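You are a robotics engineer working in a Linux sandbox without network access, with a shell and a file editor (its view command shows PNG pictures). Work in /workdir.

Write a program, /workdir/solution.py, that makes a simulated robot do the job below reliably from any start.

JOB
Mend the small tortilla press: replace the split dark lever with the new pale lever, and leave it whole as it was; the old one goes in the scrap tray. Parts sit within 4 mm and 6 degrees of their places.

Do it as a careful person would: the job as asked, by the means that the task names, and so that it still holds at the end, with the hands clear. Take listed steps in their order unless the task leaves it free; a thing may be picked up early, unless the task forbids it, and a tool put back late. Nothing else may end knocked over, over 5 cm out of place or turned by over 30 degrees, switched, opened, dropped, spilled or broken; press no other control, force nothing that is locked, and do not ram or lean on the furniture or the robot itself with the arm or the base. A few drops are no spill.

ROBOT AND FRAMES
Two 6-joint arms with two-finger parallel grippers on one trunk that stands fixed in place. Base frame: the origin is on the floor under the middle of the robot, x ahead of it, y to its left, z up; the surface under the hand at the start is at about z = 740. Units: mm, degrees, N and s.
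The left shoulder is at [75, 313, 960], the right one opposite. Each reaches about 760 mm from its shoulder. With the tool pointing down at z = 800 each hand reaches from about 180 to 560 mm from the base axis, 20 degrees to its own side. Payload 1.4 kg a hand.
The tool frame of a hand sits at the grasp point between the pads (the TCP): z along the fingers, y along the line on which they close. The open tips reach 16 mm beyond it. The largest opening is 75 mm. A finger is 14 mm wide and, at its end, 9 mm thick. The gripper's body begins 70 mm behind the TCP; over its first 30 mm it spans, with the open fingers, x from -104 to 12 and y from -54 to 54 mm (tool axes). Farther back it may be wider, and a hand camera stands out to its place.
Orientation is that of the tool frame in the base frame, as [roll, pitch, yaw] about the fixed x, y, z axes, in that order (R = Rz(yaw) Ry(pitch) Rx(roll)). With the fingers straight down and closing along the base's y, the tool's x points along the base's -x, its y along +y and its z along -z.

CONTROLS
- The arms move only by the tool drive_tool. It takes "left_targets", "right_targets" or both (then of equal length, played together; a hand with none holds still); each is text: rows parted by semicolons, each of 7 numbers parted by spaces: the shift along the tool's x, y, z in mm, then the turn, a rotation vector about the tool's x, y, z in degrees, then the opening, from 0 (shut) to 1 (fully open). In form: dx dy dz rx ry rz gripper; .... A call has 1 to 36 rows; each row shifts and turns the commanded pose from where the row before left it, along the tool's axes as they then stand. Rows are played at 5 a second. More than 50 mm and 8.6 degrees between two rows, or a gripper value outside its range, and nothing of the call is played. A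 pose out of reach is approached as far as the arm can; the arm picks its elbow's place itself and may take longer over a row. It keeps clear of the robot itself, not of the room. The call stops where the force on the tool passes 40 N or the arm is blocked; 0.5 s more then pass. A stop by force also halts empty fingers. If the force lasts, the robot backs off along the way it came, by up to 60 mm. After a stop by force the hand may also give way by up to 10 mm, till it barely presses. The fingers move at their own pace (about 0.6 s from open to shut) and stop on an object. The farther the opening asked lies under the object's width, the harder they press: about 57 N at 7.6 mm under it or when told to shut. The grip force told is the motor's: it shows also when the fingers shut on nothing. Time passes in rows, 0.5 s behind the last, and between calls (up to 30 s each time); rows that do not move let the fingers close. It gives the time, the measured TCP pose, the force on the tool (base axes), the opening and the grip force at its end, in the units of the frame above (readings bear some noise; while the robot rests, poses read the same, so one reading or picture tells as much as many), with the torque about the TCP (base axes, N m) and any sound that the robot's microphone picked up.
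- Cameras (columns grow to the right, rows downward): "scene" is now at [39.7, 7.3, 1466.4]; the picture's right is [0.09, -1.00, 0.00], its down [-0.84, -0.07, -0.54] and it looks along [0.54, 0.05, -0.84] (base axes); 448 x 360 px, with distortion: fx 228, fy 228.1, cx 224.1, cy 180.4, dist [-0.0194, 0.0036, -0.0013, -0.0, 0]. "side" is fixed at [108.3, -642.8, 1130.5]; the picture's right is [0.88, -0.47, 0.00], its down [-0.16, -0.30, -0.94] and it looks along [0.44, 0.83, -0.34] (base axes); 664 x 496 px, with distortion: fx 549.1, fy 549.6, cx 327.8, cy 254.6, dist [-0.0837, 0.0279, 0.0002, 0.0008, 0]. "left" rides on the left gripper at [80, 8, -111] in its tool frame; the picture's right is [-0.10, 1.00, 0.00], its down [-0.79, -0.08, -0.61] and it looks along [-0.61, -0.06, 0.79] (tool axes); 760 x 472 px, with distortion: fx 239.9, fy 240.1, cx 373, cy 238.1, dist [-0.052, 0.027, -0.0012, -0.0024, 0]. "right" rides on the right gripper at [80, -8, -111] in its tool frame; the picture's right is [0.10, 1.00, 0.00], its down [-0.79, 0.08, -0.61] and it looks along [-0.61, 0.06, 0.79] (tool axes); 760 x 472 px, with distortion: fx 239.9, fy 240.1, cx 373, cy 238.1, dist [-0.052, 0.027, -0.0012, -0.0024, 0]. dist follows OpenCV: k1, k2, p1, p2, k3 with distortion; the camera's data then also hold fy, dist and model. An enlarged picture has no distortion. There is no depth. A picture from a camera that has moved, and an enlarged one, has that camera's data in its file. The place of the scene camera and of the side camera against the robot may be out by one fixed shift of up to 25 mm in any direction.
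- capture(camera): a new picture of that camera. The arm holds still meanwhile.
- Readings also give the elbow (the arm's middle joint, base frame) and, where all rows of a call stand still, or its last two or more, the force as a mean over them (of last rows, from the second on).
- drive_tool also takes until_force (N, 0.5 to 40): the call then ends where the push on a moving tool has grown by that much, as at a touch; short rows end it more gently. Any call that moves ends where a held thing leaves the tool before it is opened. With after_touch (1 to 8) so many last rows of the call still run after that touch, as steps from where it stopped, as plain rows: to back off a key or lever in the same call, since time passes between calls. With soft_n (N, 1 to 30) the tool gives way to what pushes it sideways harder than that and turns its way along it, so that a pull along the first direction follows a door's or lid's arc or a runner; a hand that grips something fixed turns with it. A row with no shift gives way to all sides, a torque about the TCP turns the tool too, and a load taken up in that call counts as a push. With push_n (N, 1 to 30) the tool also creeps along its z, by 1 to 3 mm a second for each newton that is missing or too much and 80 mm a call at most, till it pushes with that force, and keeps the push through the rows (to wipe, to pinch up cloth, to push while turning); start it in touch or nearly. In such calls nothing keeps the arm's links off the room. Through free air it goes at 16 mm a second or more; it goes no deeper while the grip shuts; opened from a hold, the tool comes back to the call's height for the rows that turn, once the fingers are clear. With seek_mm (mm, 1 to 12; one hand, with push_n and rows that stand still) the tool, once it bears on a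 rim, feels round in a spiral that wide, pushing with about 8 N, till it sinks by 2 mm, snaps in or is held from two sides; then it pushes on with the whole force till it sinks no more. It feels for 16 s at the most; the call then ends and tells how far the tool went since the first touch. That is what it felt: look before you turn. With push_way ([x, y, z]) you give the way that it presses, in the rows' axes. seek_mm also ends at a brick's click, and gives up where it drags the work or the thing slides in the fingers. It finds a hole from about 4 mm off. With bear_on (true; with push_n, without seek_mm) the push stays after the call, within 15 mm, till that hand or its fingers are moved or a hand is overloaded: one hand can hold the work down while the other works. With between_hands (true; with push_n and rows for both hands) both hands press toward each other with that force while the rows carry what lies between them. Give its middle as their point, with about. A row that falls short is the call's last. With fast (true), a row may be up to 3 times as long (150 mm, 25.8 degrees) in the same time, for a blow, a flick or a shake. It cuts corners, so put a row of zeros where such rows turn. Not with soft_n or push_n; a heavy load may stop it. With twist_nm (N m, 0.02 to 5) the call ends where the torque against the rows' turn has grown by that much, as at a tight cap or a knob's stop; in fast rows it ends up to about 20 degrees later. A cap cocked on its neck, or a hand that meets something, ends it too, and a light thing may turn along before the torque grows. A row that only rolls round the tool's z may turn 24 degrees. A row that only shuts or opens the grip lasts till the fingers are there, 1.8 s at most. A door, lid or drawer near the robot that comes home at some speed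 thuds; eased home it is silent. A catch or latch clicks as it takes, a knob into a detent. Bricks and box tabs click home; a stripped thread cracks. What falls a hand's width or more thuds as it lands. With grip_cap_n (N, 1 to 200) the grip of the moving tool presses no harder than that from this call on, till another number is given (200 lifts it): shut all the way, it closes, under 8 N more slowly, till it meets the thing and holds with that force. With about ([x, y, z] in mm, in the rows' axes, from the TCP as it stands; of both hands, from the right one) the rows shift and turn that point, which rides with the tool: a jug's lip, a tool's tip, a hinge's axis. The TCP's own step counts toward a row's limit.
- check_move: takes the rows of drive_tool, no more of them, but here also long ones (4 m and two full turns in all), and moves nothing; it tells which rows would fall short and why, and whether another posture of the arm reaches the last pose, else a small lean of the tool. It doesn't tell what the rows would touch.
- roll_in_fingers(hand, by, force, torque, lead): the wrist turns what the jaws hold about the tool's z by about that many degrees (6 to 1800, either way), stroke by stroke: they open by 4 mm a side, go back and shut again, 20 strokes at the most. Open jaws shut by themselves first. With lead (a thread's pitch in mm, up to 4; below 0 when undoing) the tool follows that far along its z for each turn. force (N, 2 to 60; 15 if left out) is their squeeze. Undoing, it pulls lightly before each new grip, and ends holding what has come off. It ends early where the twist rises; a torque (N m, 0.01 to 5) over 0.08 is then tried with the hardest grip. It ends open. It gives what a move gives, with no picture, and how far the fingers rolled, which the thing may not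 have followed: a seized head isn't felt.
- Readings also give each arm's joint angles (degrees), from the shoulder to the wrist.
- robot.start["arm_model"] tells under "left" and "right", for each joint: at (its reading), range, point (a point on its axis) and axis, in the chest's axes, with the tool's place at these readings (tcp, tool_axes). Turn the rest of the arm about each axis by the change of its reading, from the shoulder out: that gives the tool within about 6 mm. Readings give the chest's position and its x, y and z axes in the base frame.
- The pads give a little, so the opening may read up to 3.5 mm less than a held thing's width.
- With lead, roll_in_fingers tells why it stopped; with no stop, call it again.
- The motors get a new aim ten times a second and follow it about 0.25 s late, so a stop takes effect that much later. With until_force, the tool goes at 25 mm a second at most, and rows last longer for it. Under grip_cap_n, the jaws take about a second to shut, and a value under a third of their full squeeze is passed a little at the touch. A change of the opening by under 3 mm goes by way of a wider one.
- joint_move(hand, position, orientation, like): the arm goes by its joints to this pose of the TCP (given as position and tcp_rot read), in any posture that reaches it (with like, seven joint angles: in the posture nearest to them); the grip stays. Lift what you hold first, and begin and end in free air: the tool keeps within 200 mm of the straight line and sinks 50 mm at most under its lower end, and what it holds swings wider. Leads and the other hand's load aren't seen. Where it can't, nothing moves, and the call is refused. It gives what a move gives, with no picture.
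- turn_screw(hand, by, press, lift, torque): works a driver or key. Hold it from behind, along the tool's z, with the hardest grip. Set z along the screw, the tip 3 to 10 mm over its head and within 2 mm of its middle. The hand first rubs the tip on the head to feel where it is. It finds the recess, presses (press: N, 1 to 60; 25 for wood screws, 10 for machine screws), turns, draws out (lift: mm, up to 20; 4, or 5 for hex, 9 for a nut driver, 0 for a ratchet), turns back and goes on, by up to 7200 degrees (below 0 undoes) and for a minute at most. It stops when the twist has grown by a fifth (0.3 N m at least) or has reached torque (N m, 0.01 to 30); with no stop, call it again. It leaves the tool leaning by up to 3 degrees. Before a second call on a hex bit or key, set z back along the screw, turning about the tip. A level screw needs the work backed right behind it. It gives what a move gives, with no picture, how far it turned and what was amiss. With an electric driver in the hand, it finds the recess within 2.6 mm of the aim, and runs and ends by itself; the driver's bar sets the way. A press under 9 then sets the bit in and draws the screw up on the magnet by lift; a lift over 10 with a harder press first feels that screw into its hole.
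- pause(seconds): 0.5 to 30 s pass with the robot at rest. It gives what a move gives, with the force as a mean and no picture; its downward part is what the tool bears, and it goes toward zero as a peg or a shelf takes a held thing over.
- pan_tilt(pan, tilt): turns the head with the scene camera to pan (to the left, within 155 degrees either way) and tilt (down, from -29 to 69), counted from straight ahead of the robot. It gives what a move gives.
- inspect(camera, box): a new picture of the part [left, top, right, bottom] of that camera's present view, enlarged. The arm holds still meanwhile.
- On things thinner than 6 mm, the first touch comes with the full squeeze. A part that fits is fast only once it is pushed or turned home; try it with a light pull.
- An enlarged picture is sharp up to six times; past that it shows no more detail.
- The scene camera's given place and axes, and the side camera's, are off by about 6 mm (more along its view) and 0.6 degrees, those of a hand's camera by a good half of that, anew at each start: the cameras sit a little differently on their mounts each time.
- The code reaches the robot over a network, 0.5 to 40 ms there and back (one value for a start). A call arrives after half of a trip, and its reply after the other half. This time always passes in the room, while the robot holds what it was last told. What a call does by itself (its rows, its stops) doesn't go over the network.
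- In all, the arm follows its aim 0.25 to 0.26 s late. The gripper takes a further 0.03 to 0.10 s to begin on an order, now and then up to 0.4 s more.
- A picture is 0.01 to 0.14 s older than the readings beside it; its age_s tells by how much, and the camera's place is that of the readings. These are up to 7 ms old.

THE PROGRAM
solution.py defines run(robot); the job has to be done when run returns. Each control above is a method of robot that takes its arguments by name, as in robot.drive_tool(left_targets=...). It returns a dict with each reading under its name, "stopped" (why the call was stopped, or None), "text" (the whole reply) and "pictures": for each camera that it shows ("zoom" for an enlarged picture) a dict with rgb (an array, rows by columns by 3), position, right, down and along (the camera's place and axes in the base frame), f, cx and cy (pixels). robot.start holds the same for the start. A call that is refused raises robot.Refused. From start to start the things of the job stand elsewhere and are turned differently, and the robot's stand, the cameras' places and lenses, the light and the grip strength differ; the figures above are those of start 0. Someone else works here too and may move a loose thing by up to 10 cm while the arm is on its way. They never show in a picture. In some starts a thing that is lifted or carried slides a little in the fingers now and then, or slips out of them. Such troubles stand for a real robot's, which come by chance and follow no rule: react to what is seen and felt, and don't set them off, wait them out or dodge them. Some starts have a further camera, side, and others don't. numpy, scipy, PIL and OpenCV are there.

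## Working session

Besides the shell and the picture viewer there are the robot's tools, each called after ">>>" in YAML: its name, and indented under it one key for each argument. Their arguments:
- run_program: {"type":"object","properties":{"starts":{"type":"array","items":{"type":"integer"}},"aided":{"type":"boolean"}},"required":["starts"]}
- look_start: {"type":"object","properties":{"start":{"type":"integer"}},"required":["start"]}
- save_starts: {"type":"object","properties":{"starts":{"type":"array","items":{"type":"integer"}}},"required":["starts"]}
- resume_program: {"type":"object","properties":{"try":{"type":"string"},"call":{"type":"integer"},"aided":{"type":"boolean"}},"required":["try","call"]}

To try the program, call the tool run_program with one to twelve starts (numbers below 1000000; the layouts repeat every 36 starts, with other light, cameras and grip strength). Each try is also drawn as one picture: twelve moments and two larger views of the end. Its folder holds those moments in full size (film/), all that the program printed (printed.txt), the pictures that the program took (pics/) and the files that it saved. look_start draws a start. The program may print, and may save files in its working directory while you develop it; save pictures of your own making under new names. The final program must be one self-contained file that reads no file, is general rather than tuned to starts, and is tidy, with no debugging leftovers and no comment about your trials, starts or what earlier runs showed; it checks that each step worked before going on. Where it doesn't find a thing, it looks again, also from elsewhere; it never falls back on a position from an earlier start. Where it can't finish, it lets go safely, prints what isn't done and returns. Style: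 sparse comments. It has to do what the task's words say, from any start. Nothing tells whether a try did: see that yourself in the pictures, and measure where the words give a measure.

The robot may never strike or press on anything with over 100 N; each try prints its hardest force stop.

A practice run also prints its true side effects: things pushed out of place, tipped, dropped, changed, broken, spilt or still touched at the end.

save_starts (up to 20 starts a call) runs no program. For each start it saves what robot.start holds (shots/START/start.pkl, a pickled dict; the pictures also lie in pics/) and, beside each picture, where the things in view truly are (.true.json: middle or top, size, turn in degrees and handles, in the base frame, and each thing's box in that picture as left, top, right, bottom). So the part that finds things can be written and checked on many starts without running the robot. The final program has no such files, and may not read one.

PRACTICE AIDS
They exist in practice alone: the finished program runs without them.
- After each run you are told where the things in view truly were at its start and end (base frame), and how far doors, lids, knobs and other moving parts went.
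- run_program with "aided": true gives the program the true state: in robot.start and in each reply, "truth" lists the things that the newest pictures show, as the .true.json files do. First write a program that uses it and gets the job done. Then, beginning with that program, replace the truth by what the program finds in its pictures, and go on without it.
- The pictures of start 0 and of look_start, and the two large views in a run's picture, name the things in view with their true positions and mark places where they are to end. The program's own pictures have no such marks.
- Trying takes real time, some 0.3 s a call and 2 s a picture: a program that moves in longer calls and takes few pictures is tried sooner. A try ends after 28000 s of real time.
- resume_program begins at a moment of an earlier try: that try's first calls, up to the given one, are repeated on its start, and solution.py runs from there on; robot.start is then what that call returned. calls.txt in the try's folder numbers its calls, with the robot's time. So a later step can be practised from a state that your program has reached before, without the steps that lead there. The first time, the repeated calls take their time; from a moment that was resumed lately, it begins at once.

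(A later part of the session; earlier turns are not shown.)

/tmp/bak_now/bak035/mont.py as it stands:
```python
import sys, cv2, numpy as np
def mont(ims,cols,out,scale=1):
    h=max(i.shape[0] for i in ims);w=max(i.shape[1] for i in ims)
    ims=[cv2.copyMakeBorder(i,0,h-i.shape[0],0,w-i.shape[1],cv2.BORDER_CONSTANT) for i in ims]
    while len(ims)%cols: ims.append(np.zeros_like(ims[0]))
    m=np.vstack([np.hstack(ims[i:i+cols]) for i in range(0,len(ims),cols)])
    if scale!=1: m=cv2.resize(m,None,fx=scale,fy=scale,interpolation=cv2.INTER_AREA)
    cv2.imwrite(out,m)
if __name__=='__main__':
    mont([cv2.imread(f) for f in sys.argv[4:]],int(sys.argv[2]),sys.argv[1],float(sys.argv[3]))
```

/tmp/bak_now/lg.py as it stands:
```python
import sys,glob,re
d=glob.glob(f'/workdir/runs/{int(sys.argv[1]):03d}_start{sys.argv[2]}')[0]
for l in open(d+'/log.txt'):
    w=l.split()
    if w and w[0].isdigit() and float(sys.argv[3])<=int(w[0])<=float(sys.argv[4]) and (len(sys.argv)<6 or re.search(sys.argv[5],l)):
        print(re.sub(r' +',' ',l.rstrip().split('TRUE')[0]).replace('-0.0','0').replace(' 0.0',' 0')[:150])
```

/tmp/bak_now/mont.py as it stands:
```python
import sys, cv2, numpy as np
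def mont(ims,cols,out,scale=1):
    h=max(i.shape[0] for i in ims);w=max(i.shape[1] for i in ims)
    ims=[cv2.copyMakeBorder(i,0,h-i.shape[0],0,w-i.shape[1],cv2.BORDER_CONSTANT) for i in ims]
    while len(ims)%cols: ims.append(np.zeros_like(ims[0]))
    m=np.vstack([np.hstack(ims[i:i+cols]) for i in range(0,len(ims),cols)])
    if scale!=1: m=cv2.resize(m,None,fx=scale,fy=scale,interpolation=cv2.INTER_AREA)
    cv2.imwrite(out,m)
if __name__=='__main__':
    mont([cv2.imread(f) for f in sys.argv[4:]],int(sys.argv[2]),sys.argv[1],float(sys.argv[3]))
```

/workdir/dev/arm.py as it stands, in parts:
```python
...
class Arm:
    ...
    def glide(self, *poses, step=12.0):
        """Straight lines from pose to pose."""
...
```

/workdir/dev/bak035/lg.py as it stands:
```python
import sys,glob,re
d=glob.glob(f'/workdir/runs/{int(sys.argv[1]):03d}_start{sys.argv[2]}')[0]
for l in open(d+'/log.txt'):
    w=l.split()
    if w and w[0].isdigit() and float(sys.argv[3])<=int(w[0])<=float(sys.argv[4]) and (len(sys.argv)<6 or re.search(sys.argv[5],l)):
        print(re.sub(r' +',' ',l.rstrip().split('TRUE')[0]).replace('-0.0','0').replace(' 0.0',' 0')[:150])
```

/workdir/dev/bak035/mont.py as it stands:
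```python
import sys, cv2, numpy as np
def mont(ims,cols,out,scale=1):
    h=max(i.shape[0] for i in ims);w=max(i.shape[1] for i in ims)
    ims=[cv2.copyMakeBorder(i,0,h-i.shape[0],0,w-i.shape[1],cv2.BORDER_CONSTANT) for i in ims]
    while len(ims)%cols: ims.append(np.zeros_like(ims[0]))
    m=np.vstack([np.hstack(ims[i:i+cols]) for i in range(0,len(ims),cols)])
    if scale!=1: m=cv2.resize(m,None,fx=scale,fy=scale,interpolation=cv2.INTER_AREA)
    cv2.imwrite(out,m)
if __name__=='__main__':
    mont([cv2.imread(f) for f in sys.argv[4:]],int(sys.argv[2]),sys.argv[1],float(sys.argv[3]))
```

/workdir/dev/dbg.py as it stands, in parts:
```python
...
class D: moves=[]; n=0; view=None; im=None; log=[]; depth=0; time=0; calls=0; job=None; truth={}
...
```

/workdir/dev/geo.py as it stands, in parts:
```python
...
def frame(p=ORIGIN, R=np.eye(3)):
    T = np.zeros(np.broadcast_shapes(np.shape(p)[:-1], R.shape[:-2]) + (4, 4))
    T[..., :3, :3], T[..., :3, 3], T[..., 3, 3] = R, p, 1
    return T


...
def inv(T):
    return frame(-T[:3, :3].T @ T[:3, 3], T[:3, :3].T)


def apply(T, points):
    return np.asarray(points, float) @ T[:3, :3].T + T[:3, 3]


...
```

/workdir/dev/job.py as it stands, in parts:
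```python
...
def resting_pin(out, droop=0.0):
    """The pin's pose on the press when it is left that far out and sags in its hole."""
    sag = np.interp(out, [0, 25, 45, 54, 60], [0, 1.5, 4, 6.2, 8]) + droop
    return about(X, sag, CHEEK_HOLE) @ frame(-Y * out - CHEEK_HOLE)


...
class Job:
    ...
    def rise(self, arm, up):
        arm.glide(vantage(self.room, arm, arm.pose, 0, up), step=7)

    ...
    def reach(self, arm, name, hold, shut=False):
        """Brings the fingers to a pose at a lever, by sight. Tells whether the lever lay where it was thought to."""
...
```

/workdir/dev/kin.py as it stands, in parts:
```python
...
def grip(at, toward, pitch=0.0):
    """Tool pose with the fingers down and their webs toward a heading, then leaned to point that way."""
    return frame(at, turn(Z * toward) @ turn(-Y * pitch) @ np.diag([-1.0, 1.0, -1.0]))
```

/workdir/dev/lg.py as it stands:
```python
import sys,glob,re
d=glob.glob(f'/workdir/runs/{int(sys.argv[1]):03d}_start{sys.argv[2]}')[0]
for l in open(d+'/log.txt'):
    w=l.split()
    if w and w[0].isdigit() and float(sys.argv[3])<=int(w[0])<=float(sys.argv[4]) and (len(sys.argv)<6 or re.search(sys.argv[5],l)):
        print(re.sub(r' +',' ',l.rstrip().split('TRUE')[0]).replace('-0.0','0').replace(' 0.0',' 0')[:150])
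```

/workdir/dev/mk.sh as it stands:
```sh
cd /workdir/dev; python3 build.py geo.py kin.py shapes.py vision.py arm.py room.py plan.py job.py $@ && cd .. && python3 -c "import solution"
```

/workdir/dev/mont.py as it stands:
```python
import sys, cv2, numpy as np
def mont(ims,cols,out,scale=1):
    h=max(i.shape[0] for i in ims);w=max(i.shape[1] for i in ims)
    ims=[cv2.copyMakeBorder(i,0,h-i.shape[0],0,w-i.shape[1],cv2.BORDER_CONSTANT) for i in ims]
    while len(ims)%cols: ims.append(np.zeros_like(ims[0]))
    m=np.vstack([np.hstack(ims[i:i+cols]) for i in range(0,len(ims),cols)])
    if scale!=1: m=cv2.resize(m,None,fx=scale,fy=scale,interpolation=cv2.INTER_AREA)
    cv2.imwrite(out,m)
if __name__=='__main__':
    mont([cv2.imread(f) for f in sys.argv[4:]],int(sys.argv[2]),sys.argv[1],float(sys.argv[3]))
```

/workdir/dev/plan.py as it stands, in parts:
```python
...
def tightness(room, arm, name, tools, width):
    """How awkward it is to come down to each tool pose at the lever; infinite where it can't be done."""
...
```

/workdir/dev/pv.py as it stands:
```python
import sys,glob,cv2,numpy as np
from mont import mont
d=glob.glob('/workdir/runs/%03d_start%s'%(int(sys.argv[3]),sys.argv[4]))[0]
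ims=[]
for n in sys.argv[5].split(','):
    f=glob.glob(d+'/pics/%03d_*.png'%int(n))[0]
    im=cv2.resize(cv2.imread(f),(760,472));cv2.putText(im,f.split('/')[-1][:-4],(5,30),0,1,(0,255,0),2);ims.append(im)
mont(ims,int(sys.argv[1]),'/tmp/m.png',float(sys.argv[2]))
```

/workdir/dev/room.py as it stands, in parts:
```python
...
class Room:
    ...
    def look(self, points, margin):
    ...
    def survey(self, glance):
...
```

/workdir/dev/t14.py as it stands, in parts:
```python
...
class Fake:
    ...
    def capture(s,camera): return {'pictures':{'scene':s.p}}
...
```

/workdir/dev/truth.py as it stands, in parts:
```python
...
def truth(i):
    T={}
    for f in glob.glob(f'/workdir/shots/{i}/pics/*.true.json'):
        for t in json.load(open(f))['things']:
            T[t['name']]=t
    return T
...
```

View /tmp/m.png

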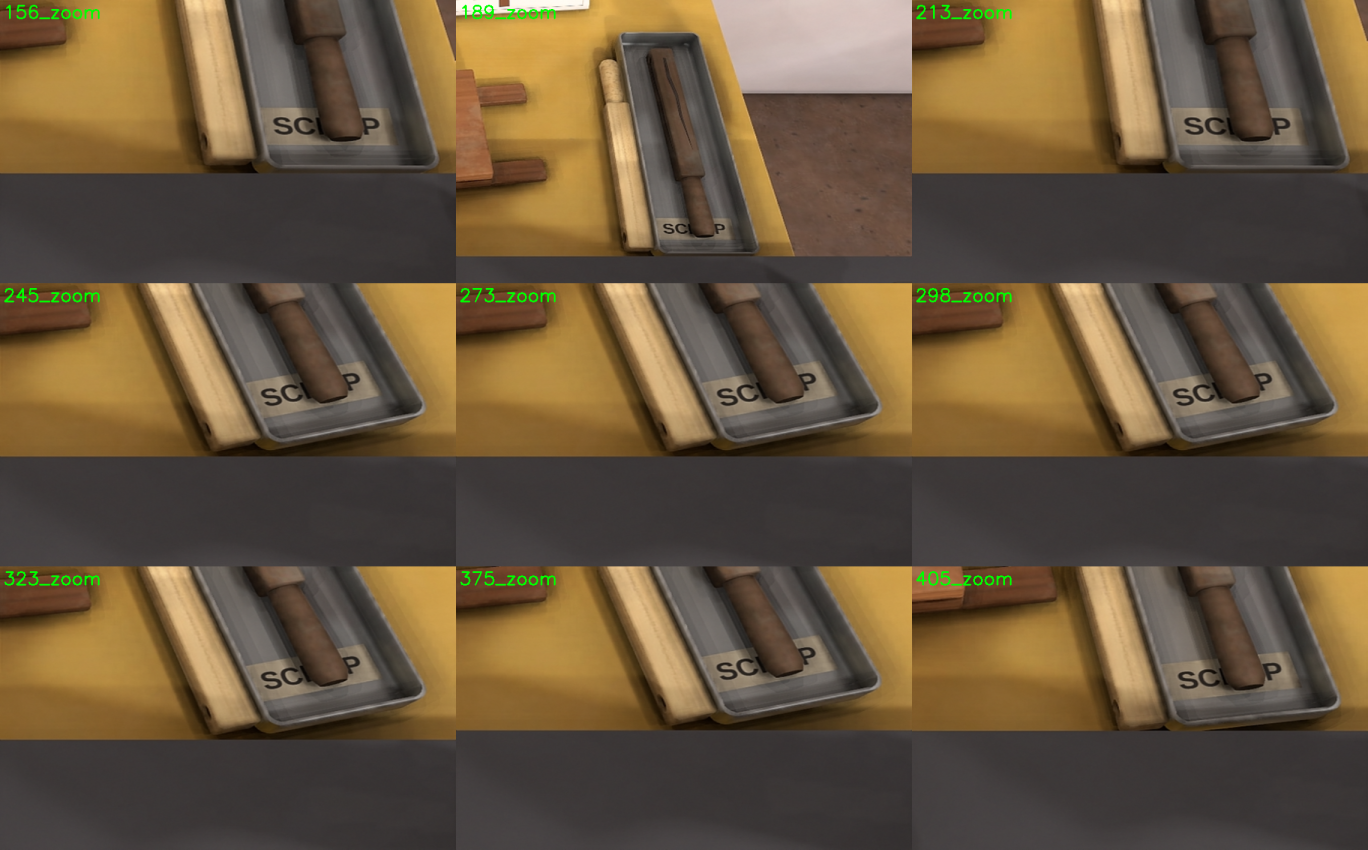

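```bash
cd /workdir/dev; cat dbg.py; echo ------; cat e12.py; echo -----; cat shapes.py; cat kin.py
```

```text
from job import *
import pickle, sys
np.set_printoptions(precision=1, suppress=True, linewidth=200)
COL={'table':(0,200,230),'new':(200,255,255),'old':(40,40,40),'press':(30,70,140),'tray':(150,150,150),'pin':(0,0,255),'leaflet':(255,200,200)}
def six(T): return np.r_[T[:3,3],turn_of(T)]
def flat(x,y,z,a): return about(Z,a,(x,y,z))
def s6(T): return ' '.join('%.1f'%v for v in six(T))
class D: moves=[]; n=0; view=None; im=None; log=[]; depth=0; time=0; calls=0; job=None; truth={}
def log(*a):
    D.log.append('%5.0f %3d '%(D.time,D.calls)+'  '*D.depth+' '.join(str(x) for x in a))
def flush():
    if D.view is not None: cv2.imwrite('d%03d.jpg'%D.n,D.im,[1,88])
    pickle.dump(D.moves,open('moves.pkl','wb'))
    open('log.txt','w').write('\n'.join(D.log)+'\n')
_locate=locate
def locate(view,name,T,offsets,doubt,others,count=2,centre=None):
    R,q=_locate(view,name,T,offsets,doubt,others,count,centre)
    if view is not D.view:
        flush();D.view=view;D.n+=1;D.im=view.rgb[:,:,::-1].copy()
        D.im[view.hidden>0]=D.im[view.hidden>0]*0.8+np.array([40,0,0])
        cv2.putText(D.im,str(D.n),(4,22),0,0.8,(0,0,255),2)
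        pickle.dump(dict(png=cv2.imencode('.png',view.rgb)[1],f=view.focus[0],fy=view.focus[1],cx=view.centre[0],cy=view.centre[1],dist=view.dist,pose=view.pose,hidden=np.packbits(view.hidden>0),name=name,T=T,truth=dict(D.truth),others=dict(others),at=dict(D.job.room.at),tc=[a.table_colour for a in D.job.arms]+[D.job.room.table_colour]),open('d%03d.pkl'%D.n,'wb'))
    m=colour_match(view,name,R[None])[0]
    if count>1 or q+m>1.3 and view.pose[2,3]<1300:
        p=view.contour(name,R,others)[0]
        for u in view.project(p): cv2.circle(D.im,tuple(np.round(u*8).astype(int)),7,{'press':(0,255,0),'pin':(255,255,0),'tray':(0,255,255)}.get(name,(255,0,255)),-1,cv2.LINE_AA,3)
        log('#%d'%D.n,name,'q%.2f c%.2f'%(q,m),'d',s6(inv(T)@R))
    return R,q
def traced(cls,name,post=None):
    f=getattr(cls,name)
    def g(self,*a,**k):
        if not post: log(name,*[x.hand if isinstance(x,Arm) else x for x in a if isinstance(x,(Arm,str,list))])
        D.depth+=1
        try: r=f(self,*a,**k)
        except Exception as e:
            if not getattr(e,'told',0): log('!!',name,repr(e));print('t%d'%D.time,name,end=' ');e.told=1
            raise
        finally: D.depth-=1
        if post: post(self,r,*a)
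        return r
    setattr(cls,name,g)
for n in 'pull_closer survey calibrate check_pivot drag shove grasp_knob slide_pin let_go draw_pin drive_pin grasp lift lay hand_over set_down scrap seat align move_lever release recover'.split():
    if hasattr(Job,n): traced(Job,n)
def true_fork():
    t=D.truth
    if 'small tortilla press' not in t: return ''
    P=flat(*t['small tortilla press']['centre'][:2],838,t['small tortilla press']['yaw'])@frame((-120,0,0));o='TRUE'
    if 'red-knobbed pivot pin' in t: o+=' pin %s'%(apply(inv(P),t['red-knobbed pivot pin']['centre'])+[0,8.5,0])[1:]
    if 'new pale lever' in t and t['new pale lever']['centre'][2]>800: o+=' new %.1f'%(apply(inv(P),t['new pale lever']['centre'])[0]-135.5)
    return o
def _fork(j,r,arm,*a):
    m=j.room;log('fork out %.1f'%j.pin_out(),*[n+' %.1f'%m.on_press(n)[0,3] for n in ('old','new') if m.in_slot(n)],true_fork())
traced(Job,'see_pin',_fork)
traced(Job,'see_load',lambda j,r,arm,v:log('hold',inv(arm.hold)[:3,3],'pitch %.1f'%np.degrees(np.arccos(-arm.hold[2,2])),'w',arm.width,'on press',s6(inv(j.room.at['press'])@arm.pose@arm.hold)))
traced(Job,'bring',lambda j,r,*a:log('bring'))
traced(Arm,'settle',lambda a,r,T,*x:log('settle %.1f'%a.miss(T),(inv(T)@a.pose)[:3,3],'F',D.reply[a.hand+'_ft_force']))
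traced(Arm,'fingers',lambda a,r,o:log('fingers',o,a.width,D.reply[a.hand+'_gripper_force']))
traced(Arm,'learn_mount',lambda a,r:log('mount',a.mount[:3,3]))
traced(Arm,'learn_pose',lambda a,r,T:log('bias',a.bias[3:],a.shift) if a not in D.job.calibrated else 0)
def _hunt(m,r,view,name,*a):
    log('hunt',name,apply(r,BODIES[name].middle),'%.1f'%heading(r[:,0]),[(t['centre'],t['yaw']) for k,t in D.truth.items() if k=={'press':'small tortilla press','old':'split dark lever','new':'new pale lever','tray':'scrap tray'}[name]])
    for u in view.project(view.contour(name,r,{})[0]): cv2.circle(D.im,tuple(np.round(u*8).astype(int)),6,(255,0,0),-1,cv2.LINE_AA,3)
traced(Room,'hunt',_hunt);traced(Job,'glance')
_plan=plan_move
def plan_move(room,arms,name):
    r=_plan(room,arms,name);g=r[1]
    log('plan',r[0].hand,'x',g[0,3],'tw',180*(g[0,0]>0),'p',round(np.degrees(np.arccos(-g[2,2]))),'from',room.at[name][:3,3],round(heading(room.at[name][:,0])),'to',r[2][:3,3],round(heading(r[2][:,0])),r[3])
    return r
_send=Arm.send
def send(self,aims,hold=0,**o):
    q0=self.q.copy();a0=joints(self.hand,self.aim)
    try: _send(self,aims,hold,**o)
    finally: D.moves.append(dict(hand=self.hand,q0=q0,a0=a0,aims=np.array(aims),hold=hold,q1=self.q.copy(),goal=getattr(self,'goal',None),load=self.load,t=D.time,w=self.width,drag=self.drag.copy()));self.goal=None
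Arm.send=send
_follow=Arm.follow
def follow(self,path,*a,**o): self.goal=np.array(path[-1]);_follow(self,path,*a,**o)
Arm.follow=follow
class Spy:
    def __init__(s,robot): s.r=robot
    def __getattr__(s,k):
        v=getattr(s.r,k)
        if not callable(v) or k=='Refused': return v
        def g(**a):
            r=v(**a);D.calls+=1;D.time=r.get('time',D.time)
            if 'left_position' in r: D.reply=r
            for t in r.get('truth',()): D.truth[t['name']]=t
            if r.get('stopped'): log('STOPPED',r['stopped'],r['text'][:300].replace('\n',' / '))
            for key in r:
                if 'sound' in key or 'heard' in key or 'micro' in key: log('SOUND',key,r[key])
            return r
        return g
_init=Job.__init__
def _i(self,robot):
    for h in ('left','right'):
        if h not in robot.start['pictures']: robot.start['pictures'][h]=robot.capture(camera=h)['pictures'][h]
    D.job=self;_init(self,robot)
    if robot.start['time']>5:
        for a in self.arms: a.anchor(robot.start)
_hole=hole_on_top
def hole_on_top(view,T):
    cross = np.array([X, Y, -X, -Y])
    spots = grid((16, 1), (5, 1), 0, 0, 0, 0)[:, None, :3] + Z * 14 + np.vstack([2 * cross, 9 * cross])
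    pixels = view.project(apply(T, spots))
    light = view.sample(view.tones, pixels)[..., 2]
    r=_hole(view,T);log('hole %.3f'%((light[:, 4:].min(1) - light[:, :4].mean(1)) * view.shows(pixels).all(1)).max(),r)
    if view.pose[2,3]>1300: cv2.imwrite('hole%d.jpg'%D.time,view.rgb[:,:,::-1])
    return r
Job.__init__=_i
_run=run
def run(robot):
    try: _run(Spy(robot))
    except Exception as e:
        import traceback;t=traceback.extract_tb(e.__traceback__);print('FAILED',repr(e),[f.name+':%d'%f.lineno for f in t if f.name not in('g','run')][-4:])
    finally: flush()
------
from dbg import *
_send2=Arm.send
D.plan=None
def _send3(self,aims,hold=0,**o):
    if D.plan is None:
        g=np.random.default_rng(int(abs(self.robot.start['left_ft_force'][0]*1e3+self.robot.start['right_position'][1]*1e2+self.lens['f']*1e4))+SEED)
        D.plan=[int(g.choice([1,1,2,3])),int(g.integers(7,30))];D.carry=0;D.rows=0;D.was=None
    if self.load and D.was is not self: D.carry+=1;D.rows=0;D.was=self
    if not self.load and D.was is self: D.was=None
    if self.load and D.plan[0] and D.carry>=D.plan[0] and len(aims)>3:
        k=D.plan[1]-D.rows
        if k<len(aims)-1:
            k=max(k,0);D.plan[0]=0;rows=[]
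            for i,q in enumerate(aims[:k+3]):
                T=tool_at(self.hand,np.clip(q,LOW,HIGH));whole=inv(self.aim)@T
                for left in range(int(max(norm(whole[:3,3])/45,norm(turn_of(whole))/8))+1,0,-1):
                    step=inv(self.aim)@T;r=np.round(np.r_[step[:3,3],turn_of(step)]/left,3)
                    self.aim=self.aim@frame(r[:3],turn(r[3:]));rows.append((*r,0.5*(i>=k)))
            for i in range(0,len(rows),36): self.note(self.robot.drive_tool(**{self.hand+'_targets':';'.join(' '.join('%.3f'%v for v in r) for r in rows[i:i+36])}))
            self.opening=37.5
            print('DROP',self.load,D.carry,k+D.rows,self.pose[:3,3].round());log('DROP',self.load,self.pose[:3,3])
            raise Trouble('drop')
        D.rows+=len(aims)
    return _send2(self,aims,hold,**o)
Arm.send=_send3
SEED=0
-----
from geo import *


# ---------------------------------------------------------------- shapes
# An edge sample is a row: point, tangent, the normals of its two faces, rounding radius.

def spaced(a, b, step):
    n = max(3, int((b - a) / step))
    return a + (b - a) * (np.arange(n) + 0.5) / n


class Box:
    def __init__(self, x, y, z, rounding=3.4):
        self.lo, self.hi = np.array([x, y, z], float).T
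        self.rounding = rounding

    def edges(self, step):
        lo, hi, axes, rows = self.lo + self.rounding, self.hi - self.rounding, np.eye(3), []
        for a, b, c in ((0, 1, 2), (1, 2, 0), (2, 0, 1)):
            for sb, at_b in ((-1, lo[b]), (1, hi[b])):
                for sc, at_c in ((-1, lo[c]), (1, hi[c])):
                    rows += [[*(s * axes[a] + at_b * axes[b] + at_c * axes[c]), *axes[a], *sb * axes[b],
                              *sc * axes[c], self.rounding] for s in spaced(lo[a], hi[a], step)]
        return rows

    def hides(self, eye, points):
        d, inset = points - eye + 1e-7, 0.3 * self.rounding
        t0, t1 = (self.lo + inset - eye) / d, (self.hi - inset - eye) / d
        near, far = np.minimum(t0, t1).max(1), np.maximum(t0, t1).min(1)
        return (near < far) & (near < 1) & (far > 0)

    def distance(self, points):
        return np.linalg.norm(points - np.clip(points, self.lo, self.hi), axis=-1)


class Rod:
    def __init__(self, axis, span, radius, rounding):
        self.axis, self.span, self.radius, self.rounding = axis, span, radius, rounding
        self.lo, self.hi = np.insert(np.outer([1.0, 1.0], [-radius, radius]), axis, span, 0).T

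    def edges(self, step):
        t, u, w = np.roll(np.eye(3), -self.axis, axis=0)
        a, b = self.span[0] + self.rounding, self.span[1] - self.rounding
        rows = [[*s * t, *t, *n1, *n2, self.radius]
                for s in spaced(a, b, step) for n1, n2 in ((u, w), (w, -u), (-u, -w), (-w, u))]
        for angle in spaced(0, 2 * np.pi, 0.6 * step / self.radius):
            radial = np.cos(angle) * u + np.sin(angle) * w
            rows += [[*(s * t + radial * (self.radius - self.rounding)), *np.cross(t, radial), *radial, *side * t,
                      self.rounding] for s, side in ((a, -1), (b, 1))]
        return rows

    def hides(self, eye, points):
        d, across = points - eye + 1e-7, [i for i in range(3) if i != self.axis]
        a, b = (d[:, across] ** 2).sum(1), d[:, across] @ eye[across]
        root = np.sqrt(np.maximum(b * b - a * (eye[across] @ eye[across] - (self.radius - 0.3) ** 2), 0))
        t0, t1 = ((s - eye[self.axis]) / d[:, self.axis] for s in (self.span[0] + 0.5, self.span[1] - 0.5))
        near, far = np.maximum((-b - root) / a, np.minimum(t0, t1)), np.minimum((root - b) / a, np.maximum(t0, t1))
        return (near < far) & (near < 1) & (far > 0)

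    def distance(self, points):
        along, off = points[..., self.axis], np.linalg.norm(np.delete(points, self.axis, -1), axis=-1)
        return np.hypot(along - np.clip(along, *self.span), np.maximum(off - self.radius, 0))


class Body:
    def __init__(self, shapes, step, visible=None, inset=3):
        self.shapes, self.visible = shapes, visible or shapes
        parts = [np.array(s.edges(step)) for s in self.visible]
        self.edges = np.vstack(parts)
        self.owner = np.concatenate([np.full(len(p), i) for i, p in enumerate(parts)])
        lo, hi = self.edges[:, :3].min(0) - 3, self.edges[:, :3].max(0) + 3
        self.middle, self.corners = (lo + hi) / 2, np.stack(np.meshgrid(*zip(lo, hi)), -1).reshape(-1, 3)
        lengthwise = np.abs(self.edges[:, 3]) > 0.9
        some = np.vstack([rows[np.linspace(0, len(rows) - 1, 30).astype(int)]
                          for rows in (self.edges, self.edges[~lengthwise])])
        self.inside = some[:, :3] - (some[:, 6:9] + some[:, 9:12]) * inset
        self.around = np.array([[[x, y, self.middle[2]] for x in np.linspace(lo[0], hi[0], 8)] for y in (lo[1] - 20, hi[1] + 20)]
                               + [[[x, y, self.middle[2]] for y in np.linspace(lo[1] + 4, hi[1] - 4, 8)] for x in (lo[0] - 10, hi[0] + 10)])

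    def hides(self, eye, points):
        return np.any([s.hides(eye, points) for s in self.shapes], axis=0)

    def distance(self, points):
        return np.min([s.distance(points) for s in self.shapes], axis=0)

    def gap(self, poses, balls):
        return (self.distance(spread(poses, balls[:, :3])) - balls[:, 3]).min(-1)

    def outline(self, eye):
        """Points, tangents and outward normals of the contours seen from eye."""
        p, t, n1, n2, r = np.split(self.edges, [3, 6, 9, 12], axis=1)
        keep = ((p - eye) * n1).sum(1) * ((p - eye) * n2).sum(1) < 0
        p, t, out, r, owner = p[keep], t[keep], (n1 + n2)[keep], r[keep], self.owner[keep]
        n = unit(np.cross(t, p - eye))
        n *= np.sign((n * out).sum(1, keepdims=True))
        p = p + r * n
        seen = ~np.any([s.hides(eye, p + 0.5 * n) & (owner != i) for i, s in enumerate(self.visible)], axis=0)
        return p[seen], t[seen], n[seen]


# Press, lever and pin share one frame when assembled: the origin is the pivot,
# x runs to the lever's handle, y is the way the pin goes in, z is up.
PIVOT_HEIGHT = 98.0
LID_HANDLE = Box((98.5, 125.5), (-114.5, -80), (-50.6, -35.8))
PRESS = Body([Box((-22, 262), (-82, -50), (-98, -84)), Box((-22, 262), (50, 82), (-98, -84)),
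              Box((27, 197), (-85, 85), (-84, -58.5)), Box((27, 197), (-85, 85), (-56.5, -32)),
              Box((94, 130), (-74, 74), (-33, -14)), LID_HANDLE, Box((-20, 20), (-65, 65), (-84, -58)),
              Box((-17, 17), (-33, -15), (-60, 17.7)), Box((-17, 17), (15, 33), (-60, 17.7))], 4)
LEVER = Body([Box((-16, 205), (-14, 14), (-14, 14), 3.1), Rod(0, (196, 287), 11.8, 5.5)], 4)
LEVER_ENDS = np.array([[-16, 0, 14], [287, 0, 0]])
LEVER_SPINE = np.outer(np.linspace(-4, 275, 15), X)
LEVER_BALLS = np.c_[LEVER_SPINE, np.full(len(LEVER_SPINE), 15)]
BALANCE = 121.0
PIN = Body([Rod(1, (-57.5, -33.5), 12, 3.2), Rod(1, (-36, 40), 4.5, 2.5)], 2)
TRAY = Body([Box((-180, 180), (-52.5, 52.5), (0, 4), 1.2)]
            + [Box((-180, 180), (side - 1.5, side + 1.5), (0, 35), 1.2) for side in (-51, 51)]
            + [Box((side - 1.5, side + 1.5), (-52.5, 52.5), (0, 35), 1.2) for side in (-178.5, 178.5)], 6,
            [Box((-180, 180), (-52.5, 52.5), (31, 35), 1.5)], (7, 7, 0))  # its outer walls mirror the table
TABLE = 740.0
BODIES = {"press": PRESS, "old": LEVER, "new": LEVER, "pin": PIN, "tray": TRAY,
          "leaflet": Body([Box((-5, 150), (-210, 210), (-30, 297))], 100),
          "table": Body([Box((0, 1000), (-800, 800), (0, TABLE))], 300),
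          "robot": Body([Box((-200, 166), (-600, 600), (0, 854)), Box((-200, 104), (200, 400), (0, 980)),
                         Box((-200, 104), (-400, -200), (0, 980))], 300)}
ROBOT_EDGE = np.array([162.0, 0.0, 856.0])
from geo import *


# ---------------------------------------------------------------- arm geometry

BASE = {"left": np.array([60.0, 300.0, 960.0]), "right": np.array([60.0, -300.0, 960.0])}
WRIST = np.array([-44.0, 0.0, -166.3])
UPPER, FORE, FORE_BEND, LINK5, SHOULDER_OUT = 264.0, 252.24, 13.76, 74.0, 20.0
LOW = np.array([-145.0, -88.0, 16.0, -88.0, -88.0, -118.0])
HIGH = np.array([145.0, 118.0, 175.0, 88.0, 88.0, 118.0])


def wrist_angles(swing, T):
    """Dip of the wrist link, wrist yaw and roll, in radians."""
    c, s = np.cos(swing)[..., None], np.sin(swing)[..., None]
    ahead, aside = c * T[..., 0, :3] + s * T[..., 1, :3], c * T[..., 1, :3] - s * T[..., 0, :3]
    return (np.arctan2(-T[..., 2, 2], ahead[..., 2]), np.arcsin(np.clip(aside[..., 2], -1, 1)),
            np.arctan2(aside[..., 0], aside[..., 1]))


def joints(hand, T):
    """Swing, shoulder, elbow, wrist pitch, wrist yaw and roll for tool poses; NaN out of reach."""
    w = T[..., :3, :3] @ WRIST + T[..., :3, 3] - BASE[hand]
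    swing = np.arctan2(w[..., 1], w[..., 0])
    dip, yaw, roll = wrist_angles(swing, T)
    out, up = np.hypot(w[..., 0], w[..., 1]) - SHOULDER_OUT - LINK5 * np.cos(dip), w[..., 2] + LINK5 * np.sin(dip)
    cos_bend = (out * out + up * up - UPPER ** 2 - FORE ** 2) / (2 * UPPER * FORE)
    bend = np.arccos(np.where(np.abs(cos_bend) < 1.005, np.clip(cos_bend, -1, 1), np.nan))
    shoulder = np.arctan2(out, up) - np.arctan2(FORE * np.sin(bend), UPPER + FORE * cos_bend)
    elbow = bend + np.radians(FORE_BEND)
    return wrap(np.degrees(np.stack([swing, shoulder, elbow, dip + np.pi / 2 - shoulder - elbow, yaw, roll], -1)))


def tool_at(hand, q):
    swing, shoulder, elbow, pitch, yaw, roll = np.moveaxis(q, -1, 0)
    return (about(Z, swing, BASE[hand]) @ about(Y, shoulder, X * SHOULDER_OUT)
            @ about(Y, elbow - 90 - FORE_BEND, Z * UPPER) @ about(Y, pitch + FORE_BEND, X * FORE)
            @ about(Z, yaw, X * LINK5) @ about(Y, 90) @ about(Z, roll) @ frame(-WRIST))


def grip(at, toward, pitch=0.0):
    """Tool pose with the fingers down and their webs toward a heading, then leaned to point that way."""
    return frame(at, turn(Z * toward) @ turn(-Y * pitch) @ np.diag([-1.0, 1.0, -1.0]))
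```

```bash
cd /workdir/dev; python3 pv.py 4 0.45 65 359 135,143,153,165,168,175,221,224,249,252,256,282
```

```text
(no output)
```

View /tmp/m.png

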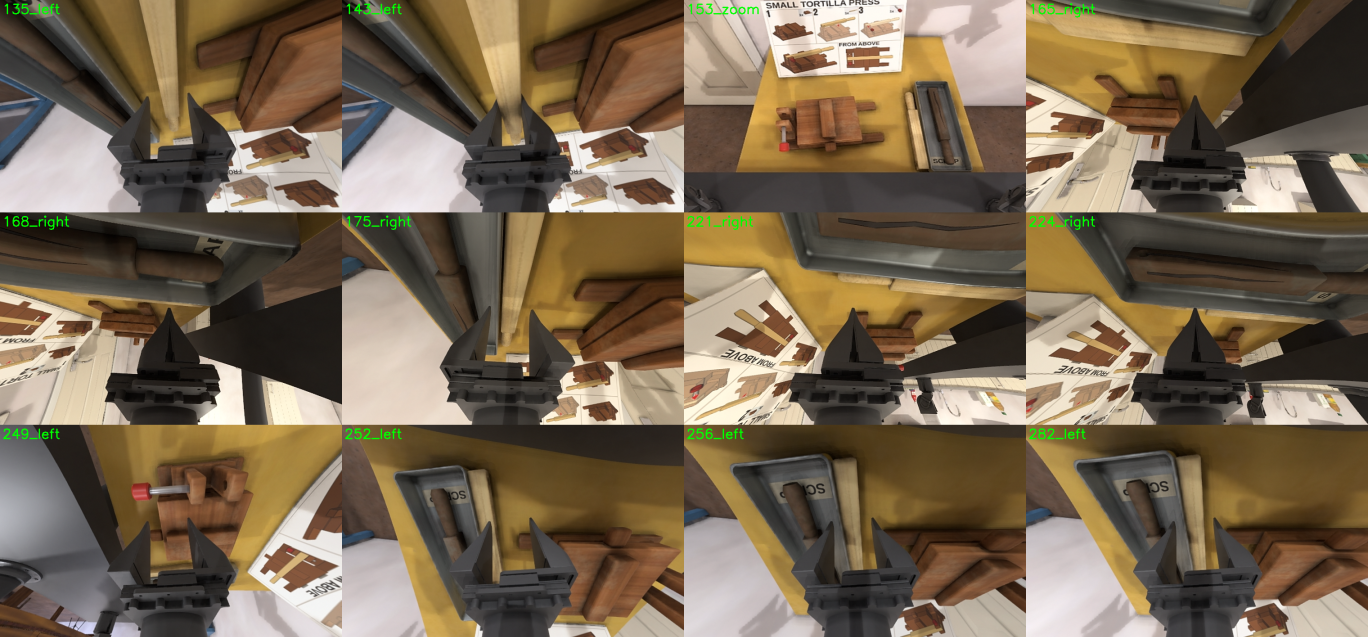

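```bash
cd /workdir/dev; cat t58.py; ls -t t*.py | head -8; grep -l shove t*.py e*.py; cat ed.py
```

```text
from t32 import *
import sys
from multiprocessing import Pool
GAP=[]
def path(m,a,goal):
    c=route(m,a,goal);q=np.concatenate([np.linspace(p,n,12) for p,n in zip([a.q,*c],c)])
    P=a.pose_at(q)@a.hold;B=spread(P,[X*BALANCE])[:,0];w=np.r_[0,np.abs(np.diff(q,axis=0)*JOINT_PACE).max(1)]/4*0.2
    G=clearance(m,a,a.pose_at(q),a.balls());GAP.append(G[6:-6].min());a.q=q[-1];return B,w
def one(i):
    j=layout(i);m=j.room;o=f'{i:2d} front {m.top[:,0].min():.0f}';H=0
    if j.too_far(): m.move('press',frame(-26*m.at['press'][:3,1])@m.at['press'])
    m.at['pin']=m.at['press']@resting_pin(56)
    for name in ('old','new'):
        for k in range(4):
            a,g,pl,fin=plan_move(m,j.arms,name)
            T=m.at.pop(name);a.load=name;a.hold=inv(g);a.width=28;a.q=a.joints_for(frame(Z*40)@T@g)
            if fin=='scrap': goals=[viewpoint(m,a,pl@g,apply(m.at['tray'],TRAY_CORNERS)),frame(Z*40)@pl@g]
            elif fin=='seat':
                side=max(open_sides(m),key=lambda s:a.leeway(m.at['press']@slot_mouth(s)@g));goals=[vantage(m,a,m.at['press']@slot_mouth(side)@g,25,50)]
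            else: goals=[frame(Z*40)@pl@g]
            B,w=map(np.concatenate,zip(*[path(m,a,G) for G in goals]))
            d=m.inside_table(B);h=B[:,2]-754
            haz=(w*np.clip(1-d/(30+0.35*h),0,1)).sum()+2*sum(np.clip(1-m.inside_table(apply(Q,X*BALANCE))/45,0,1) for Q in (T,pl));H+=haz
            o+=f' |{name[0]}{a.hand[0]}{g[0,3]:.0f}{fin[:2]} m{m.inside_table(apply(pl,X*BALANCE)):.0f} min{d.min():.0f} top{h.max():.0f} t{w.sum():.1f} H{haz:.1f} g{min(GAP[-len(goals):]):.0f}'
            a.load=None;m.at[name]=pl
            if fin not in('relay','drag'): break
    return o,H
if __name__=='__main__':
    R=Pool(2).map(one,list(map(int,sys.argv[1:])) or [i for i in range(36) if i!=30])
    for o,H in R: print(o)
    print(sum(H for o,H in R))
t64.py
t63.py
t62.py
t61.py
t60.py
t58.py
t59.py
t56.py
t56.py
t57.py
def sub(f,a,b,n=1):
    s=open(f).read();assert a in s,(f,a);open(f,'w').write(s.replace(a,b) if n==0 else s.replace(a,b,n))
def between(f,a,b,new):
    s=open(f).read();i=s.index(a);j=s.index(b,i) if b else len(s);open(f,'w').write(s[:i]+new+s[j:])
```

```bash
cd /workdir/dev; sh mk.sh dbg.py
```

```text
(no output)
```

>>> resume_program:
  try: "065_start359"
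  call: 207
  aided: true

```text
start 359: the program ran to its end; ended at 1009 s after 197 calls; force stops 1, the hardest at 40 N; side effects: mend tray was pushed out of place; picture: runs/067_start359/film.png
truly, at the start (base frame, mm): small tortilla press middle [357.0, 62.0, 798.0], turned -83.0 degrees; new pale lever middle [351.0, -132.0, 754.0], turned -5.0 degrees; red-knobbed pivot pin middle [334.0, 180.0, 838.0], turned -83.0 degrees; split dark lever middle [359.0, 47.0, 838.0], turned -83.0 degrees; mend tray top [362.0, -250.0, 744.0], turned -90.0 degrees; scrap tray middle [362.0, -250.0, 757.0], turned -90.0 degrees; small tortilla press lid middle [354.0, 70.0, 797.0], turned to -0.0 degrees (shut 0.0, open 105.0)
truly, at the end (base frame, mm): small tortilla press middle [357.0, 62.0, 798.0], turned -83.0 degrees; new pale lever middle [330.0, -118.0, 754.0], turned 14.0 degrees; red-knobbed pivot pin middle [278.0, 173.0, 834.0], turned -83.0 degrees; split dark lever middle [367.0, -192.0, 758.0], turned -166.0 degrees; mend tray top [367.0, -186.0, 744.0], turned -76.0 degrees; scrap tray middle [367.0, -186.0, 757.0], turned -76.0 degrees
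truly, parts that move: small tortilla press lid turns from 0 (shut) to 105 (open) degrees: -0 at the start, -0 to -0 on the way, -0 at the end
t533 check_pivot Setback: the dark lever isn't between the cheeks.
t607 shove Setback: the pale lever had to be shoved free.
t680 move_lever Setback: no way found to move the pale lever.
t717 move_lever Setback: no way found to move the pale lever.
t748 move_lever Setback: no way found to move the pale lever.
t781 move_lever Setback: no way found to move the pale lever.
t814 move_lever Setback: no way found to move the pale lever.
t846 move_lever Setback: no way found to move the pale lever.
t877 move_lever Setback: no way found to move the pale lever.
t910 move_lever Setback: no way found to move the pale lever.
t942 move_lever Setback: no way found to move the pale lever.
t979 move_lever Setback: no way found to move the pale lever.
Not done: the pale lever isn't seen in its place; the pin isn't seen to be home.
```

```bash
cd /workdir/dev; cat t32.py; echo ----; cat t56.py; echo ----; python3 lg.py 67 359 540 700 'plan|hunt|settle|!!|STOP|bias'
```

```text
from rv import *
import glob,re,os
from truth import start
class Fake:
    def __init__(s,st): s.start=st
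    def pan_tilt(s,**k): pass
def layout(i):
    f=f'/tmp/lay{i}.pkl'
    d=sorted(glob.glob(f'/workdir/runs/02[3-7]_start{i}'))[-1];run=int(d.split('/')[-1][:3])
    j=Job(Fake(start(i)));m=j.room
    if not os.path.exists(f):
        v,dd=load(run,1,i);m.find_table(v);m.look=lambda *a:v;m.survey(None);pickle.dump((m.at,m.top),open(f,'wb'))
    m.at,m.top=pickle.load(open(f,'rb'))
    b=[np.array(re.findall(r'-?\d+\.\d*',l.split('bias')[1]),float) for l in open(d+'/log.txt') if ' bias ' in l]
    for a,x in zip((j.right,j.left),b):
        a.bias[3:]=x[:3];a.shift=x[3:]
        a.q=a.joints_for(grip((330,BASE[a.hand][1]*.3,900),0,12));a.origin=(a.pose-tool_at(a.hand,a.q))[:3,3]
    m.at['robot']=frame(np.mean([a.origin for a in j.arms],0))
    return j
if __name__=='__main__':
  import sys
  for i in list(map(int,sys.argv[1:])) or [i for i in range(36) if i!=30]:
    j=layout(i);m=j.room;o=f'{i} x{m.at["press"][0,3]:.0f} c{seating_costs(m,j.left,"old").min():.1f}'
    if j.too_far(): m.move('press',frame(-26*m.at['press'][:3,1])@m.at['press']);o+=f' pull c{seating_costs(m,j.left,"old").min():.1f}'
    m.at['pin']=m.at['press']@resting_pin(56)
    m.on_side=bool(os.environ.get('SIDE'))
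    for name in ('old','new'):
        for k in range(4):
            try: a,g,pl,fin=plan_move(m,j.arms,name)[:4]
            except Trouble as e: o+=' X';break
            el=min(a.joints_for(frame(Z*z)@T@g)[2] for z in (0,40) for T in (m.at[name],pl))
            o+=f' |{name[0]} {a.hand[0]}{g[0,3]:.0f}/{180*(g[0,0]>0)}/{np.degrees(np.arccos(-g[2,2])):.0f}'+('' if fin in('scrap','seat') else ' '+fin[0])+(f' e{el:.0f}' if el<45 else '')
            if m.on_side and fin=='turn':
                T=leaned(a,pl)@g;o+=f' at {apply(pl,X*121).round()} h{heading(pl[:,0]):.0f} lee {a.leeway(T):.0f} gap {clearance(m,a,T,gripper_balls(SNUG),("new","table")):.0f} q {a.joints_for(T).round()}'
            m.at[name]=pl
            if fin not in('relay','drag'): break
    print(o,flush=True)
----
from t32 import *
import sys,time
from multiprocessing import Pool
def one(i):
    j=layout(i);m=j.room
    if j.too_far(): m.move('press',frame(-26*m.at['press'][:3,1])@m.at['press'])
    m.at['pin']=m.at['press']@resting_pin(56)
    g=np.random.default_rng(i);out=[];new0=m.at['new']
    for k in range(int(sys.argv[1])):
        name=sys.argv[2]
        m.at['new']=new0;m.at['old']=m.at['tray']@frame(Z*18)@frame(-LEVER.middle)
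        if name=='old':
            P,c=free_places(m,'old');base=P[np.argmin(c+P[:,0,3]/30+g.random(len(c))*3)]
        else: base=new0
        for _ in range(200):
            a=g.uniform(0,6.28);r=g.uniform(55,100)
            T=frame((r*np.cos(a),r*np.sin(a),0))@nudge(base,LEVER.middle,np.r_[0,0,0,0,0,g.uniform(-12,12)])
            if m.clearance(T,LEVER_BALLS,(name,'table'))>-1 and m.inside_table(apply(T,LEVER_SPINE[[3,9]])).min()>15: break
        else: continue
        if name=='new' and m.clearance(T,LEVER_BALLS,(name,'table'))>25: continue
        m.at[name]=T;s=''
        for n in range(5):
            try: a,h,pl,kind=plan_move(m,j.arms,name)
            except Trouble: s+='X';break
            s+={'shove':'S','drag':'D','relay':'r'}.get(kind,'.')
            if kind=='shove':
                w=np.abs(SHOVES[:,0]-h).sum((1,2))+np.abs(SHOVES[:,1]-pl).sum((1,2));m.at[name]=m.at[name]@SHOVES[w.argmin(),2]
            elif kind in('drag','relay'): m.at[name]=pl
            else: break
        out.append((i,name,s,T))
    return out
if __name__=='__main__':
    print(len(SHOVES));t=time.time()
    R=sum(Pool(2).map(one,[i for i in range(36) if i!=30]),[]);pickle.dump(R,open('/tmp/sh.pkl','wb'))
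    from collections import Counter
    print(Counter((r[1],r[2]) for r in R),time.time()-t)
    for r in R:
        if 'X' in r[2] or 'S' in r[2] or '.' not in r[2]: print(r[0],r[1],r[2],apply(r[3],LEVER.middle).round(),round(heading(r[3][:,0])))
----
 543 27 hunt press [324.7 53.6 797.9] -83.0 [([357.0, 62.0, 798.0], -83.0)]
 543 27 hunt tray [ 348.6 -193.2 773. ] -166.0 [([367.0, -186.0, 757.0], -76.0)]
 543 27 hunt new [ 331.4 -123.6 754. ] 11.4 [([350.0, -116.0, 754.0], 11.0)]
 543 28 hunt new [ 330.3 -123.3 754. ] 11.4 [([350.0, -116.0, 754.0], 11.0)]
 543 28 hunt old [ 350.7 -197.7 758. ] -165.6 [([367.0, -192.0, 758.0], -166.0)]
 543 29 hunt old [ 349.5 -198.1 758. ] -165.6 [([367.0, -192.0, 758.0], -166.0)]
 568 37 plan right x 301.11888921170885 tw 0 p 20 from [ 198.7 -149.9 754. ] 11 to [257.9 20.2 19.3] 120 shove
 597 47 settle 0.9 [ 0.2 -0.1 0.9] F [-1.5, -0.7, -0.5]
 600 50 settle 0.5 [-0.3 0.2 -0.3] F [4.3, 2.8, 1.5]
 607 53 !! shove Trouble('the pale lever had to be shoved free')
 618 59 hunt press [324.6 53.6 797.9] -83.0 [([357.0, 62.0, 798.0], -83.0)]
 618 59 hunt tray [ 348.7 -193.2 773. ] -166.0 [([367.0, -186.0, 757.0], -76.0)]
 618 59 hunt new [ 310.6 -124.9 754. ] 13.8 [([330.0, -118.0, 754.0], 14.0)]
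 618 60 hunt new [ 309.7 -125. 754. ] 13.9 [([330.0, -118.0, 754.0], 14.0)]
 618 60 hunt old [ 350.7 -197.7 758. ] -165.7 [([367.0, -192.0, 758.0], -166.0)]
 618 61 hunt old [ 349.5 -198.1 758. ] -165.5 [([367.0, -192.0, 758.0], -166.0)]
 652 71 settle 0.7 [-0.5 -0.3 0.1] F [-0.1, 0.5, -1.0]
 657 76 settle 0.9 [0.4 0.1 0.3] F [-0.6, 0, 0.2]
 668 83 settle 0.9 [0.3 0.7 0.2] F [0.1, -2.0, 0.7]
 681 90 !! move_lever Trouble('no way found to move the pale lever')
 698 96 hunt press [324.6 53.6 797.9] -83.0 [([357.0, 62.0, 798.0], -83.0)]
 698 96 hunt tray [ 348.7 -193.3 773. ] -166.0 [([367.0, -186.0, 757.0], -76.0)]
 698 96 hunt new [ 310.4 -125. 754. ] 13.8 [([330.0, -118.0, 754.0], 14.0)]
 698 97 hunt new [ 309.7 -125. 754. ] 13.9 [([330.0, -118.0, 754.0], 14.0)]
 698 97 hunt old [ 350.8 -197.7 758. ] -165.6 [([367.0, -192.0, 758.0], -166.0)]
 698 98 hunt old [ 349.5 -198. 758. ] -165.5 [([367.0, -192.0, 758.0], -166.0)]
```

```bash
cd /workdir/dev; mkdir -p bak066; cp geo.py kin.py shapes.py vision.py arm.py room.py plan.py job.py bak066/
cat > e19.py <<'E'
from dbg import *
def tr(a):
    a.robot.capture(camera='scene');t=D.truth['new pale lever'];u=D.truth['scrap tray'];return t['centre'],t['yaw'],u['centre'],u['yaw']
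def _work(j):
    m=j.room;j.survey();m.at['pin']=m.at['press']@resting_pin(56);del m.at['old'];j.survey()
    pickle.dump((m.at,m.top,[(a.bias,a.shift,a.origin,a.mount,a.q) for a in j.arms]),open('state.pkl','wb'))
    side=np.sign(apply(inv(m.at['new']),m.at['press'][:3,3])[1])
    print(tr(j.left))
    for x,depth,far in ((190,5,25),(190,10,25),(120,8,-20)):
        S=np.array([grip([x,-5*side*np.sign(far),21],t,p)@frame(-Z*11) for t in range(0,360,30) for p in (0,20)])
        E=frame(Y*side*far-Z*(depth+2))@S
        c=np.array([tightness(m,a,'new',m.at['new']@np.array([frame(Z*30)@S,S,E]),0).max(0) for a in j.arms])
        a,s=np.unravel_index(c.argmin(),c.shape);a=j.arms[a]
        for _ in range(2):
            if j.reach(a,'new',S[s],shut=True): break
        L=m.at['new'];print(a.hand,s,c.min().round(1),'at',(inv(L)@a.pose)[:3,3],S[s][:3,3],D.reply[a.hand+'_ft_force'])
        a.glide(L@frame(-Z*(depth+2))@S[s],step=3);print(' down',(inv(L)@a.pose)[:3,3],D.reply[a.hand+'_ft_force'])
        a.look()
        goal=L@E[s];b=a.pose
        a.glide(frame(-Z*depth)@b,goal,step=3);print(' end',(inv(L)@a.pose)[:3,3],D.reply[a.hand+'_ft_force'])
        a.look()
        j.rise(a,50);j.survey();print(tr(a),m.on_side)
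Job.work=_work
E
sh mk.sh dbg.py e19.py
```

```text
(no output)
```

>>> resume_program:
  try: "065_start359"
  call: 124
  aided: true

```text
start 359: the program ran to its end; ended at 464 s after 89 calls; force stops 0; side effects: none; picture: runs/068_start359/film.png
truly, at the start (base frame, mm): small tortilla press middle [357.0, 62.0, 798.0], turned -83.0 degrees; new pale lever middle [351.0, -132.0, 754.0], turned -5.0 degrees; red-knobbed pivot pin middle [334.0, 180.0, 838.0], turned -83.0 degrees; split dark lever middle [359.0, 47.0, 838.0], turned -83.0 degrees; mend tray top [362.0, -250.0, 744.0], turned -90.0 degrees; scrap tray middle [362.0, -250.0, 757.0], turned -90.0 degrees; small tortilla press lid middle [354.0, 70.0, 797.0], turned to -0.0 degrees (shut 0.0, open 105.0)
truly, at the end (base frame, mm): small tortilla press middle [357.0, 62.0, 798.0], turned -83.0 degrees; new pale lever middle [347.0, -132.0, 754.0], turned 15.0 degrees; red-knobbed pivot pin middle [277.0, 173.0, 834.0], turned -83.0 degrees; split dark lever middle [361.0, -253.0, 758.0], turned -179.0 degrees; mend tray top [362.0, -250.0, 744.0], turned -90.0 degrees; scrap tray middle [362.0, -250.0, 757.0], turned -90.0 degrees
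truly, parts that move: small tortilla press lid turns from 0 (shut) to 105 (open) degrees: -0 at the start, -0 to -0 on the way, -0 at the end
([346.0, -131.0, 754.0], 15.0, [362.0, -250.0, 757.0], -90.0)
left 19 0.0 at [189.5  -1.7  33.1] [190.   -1.2  31.3] [2.5, -2.6, 0.8]
 down [189.8  -2.6  30.8] [1.1, -3.6, 6.6]
 end [190.   21.   30.4] [7.8, -11.6, -1.6]
([346.0, -130.0, 754.0], 15.0, [362.0, -250.0, 757.0], -90.0) False
left 19 0.0 at [189.6  -1.   31.1] [190.   -1.2  31.3] [-3.0, 3.0, 0.2]
 down [189.8  -1.6  30.4] [2.0, -1.5, 9.6]
 end [190.8   7.7  31.9] [7.5, -11.3, 0.1]
([346.0, -130.0, 754.0], 16.0, [362.0, -250.0, 757.0], -90.0) False
left 17 0.0 at [121.    8.6  32.3] [121.9   8.3  31.3] [2.1, -0.9, 0.1]
 down [121.1   8.3  31. ] [-2.8, 3.2, 7.2]
 end [124.1  -6.5  31. ] [-7.4, 13.6, 5.7]
([347.0, -132.0, 754.0], 15.0, [362.0, -250.0, 757.0], -90.0) False
```

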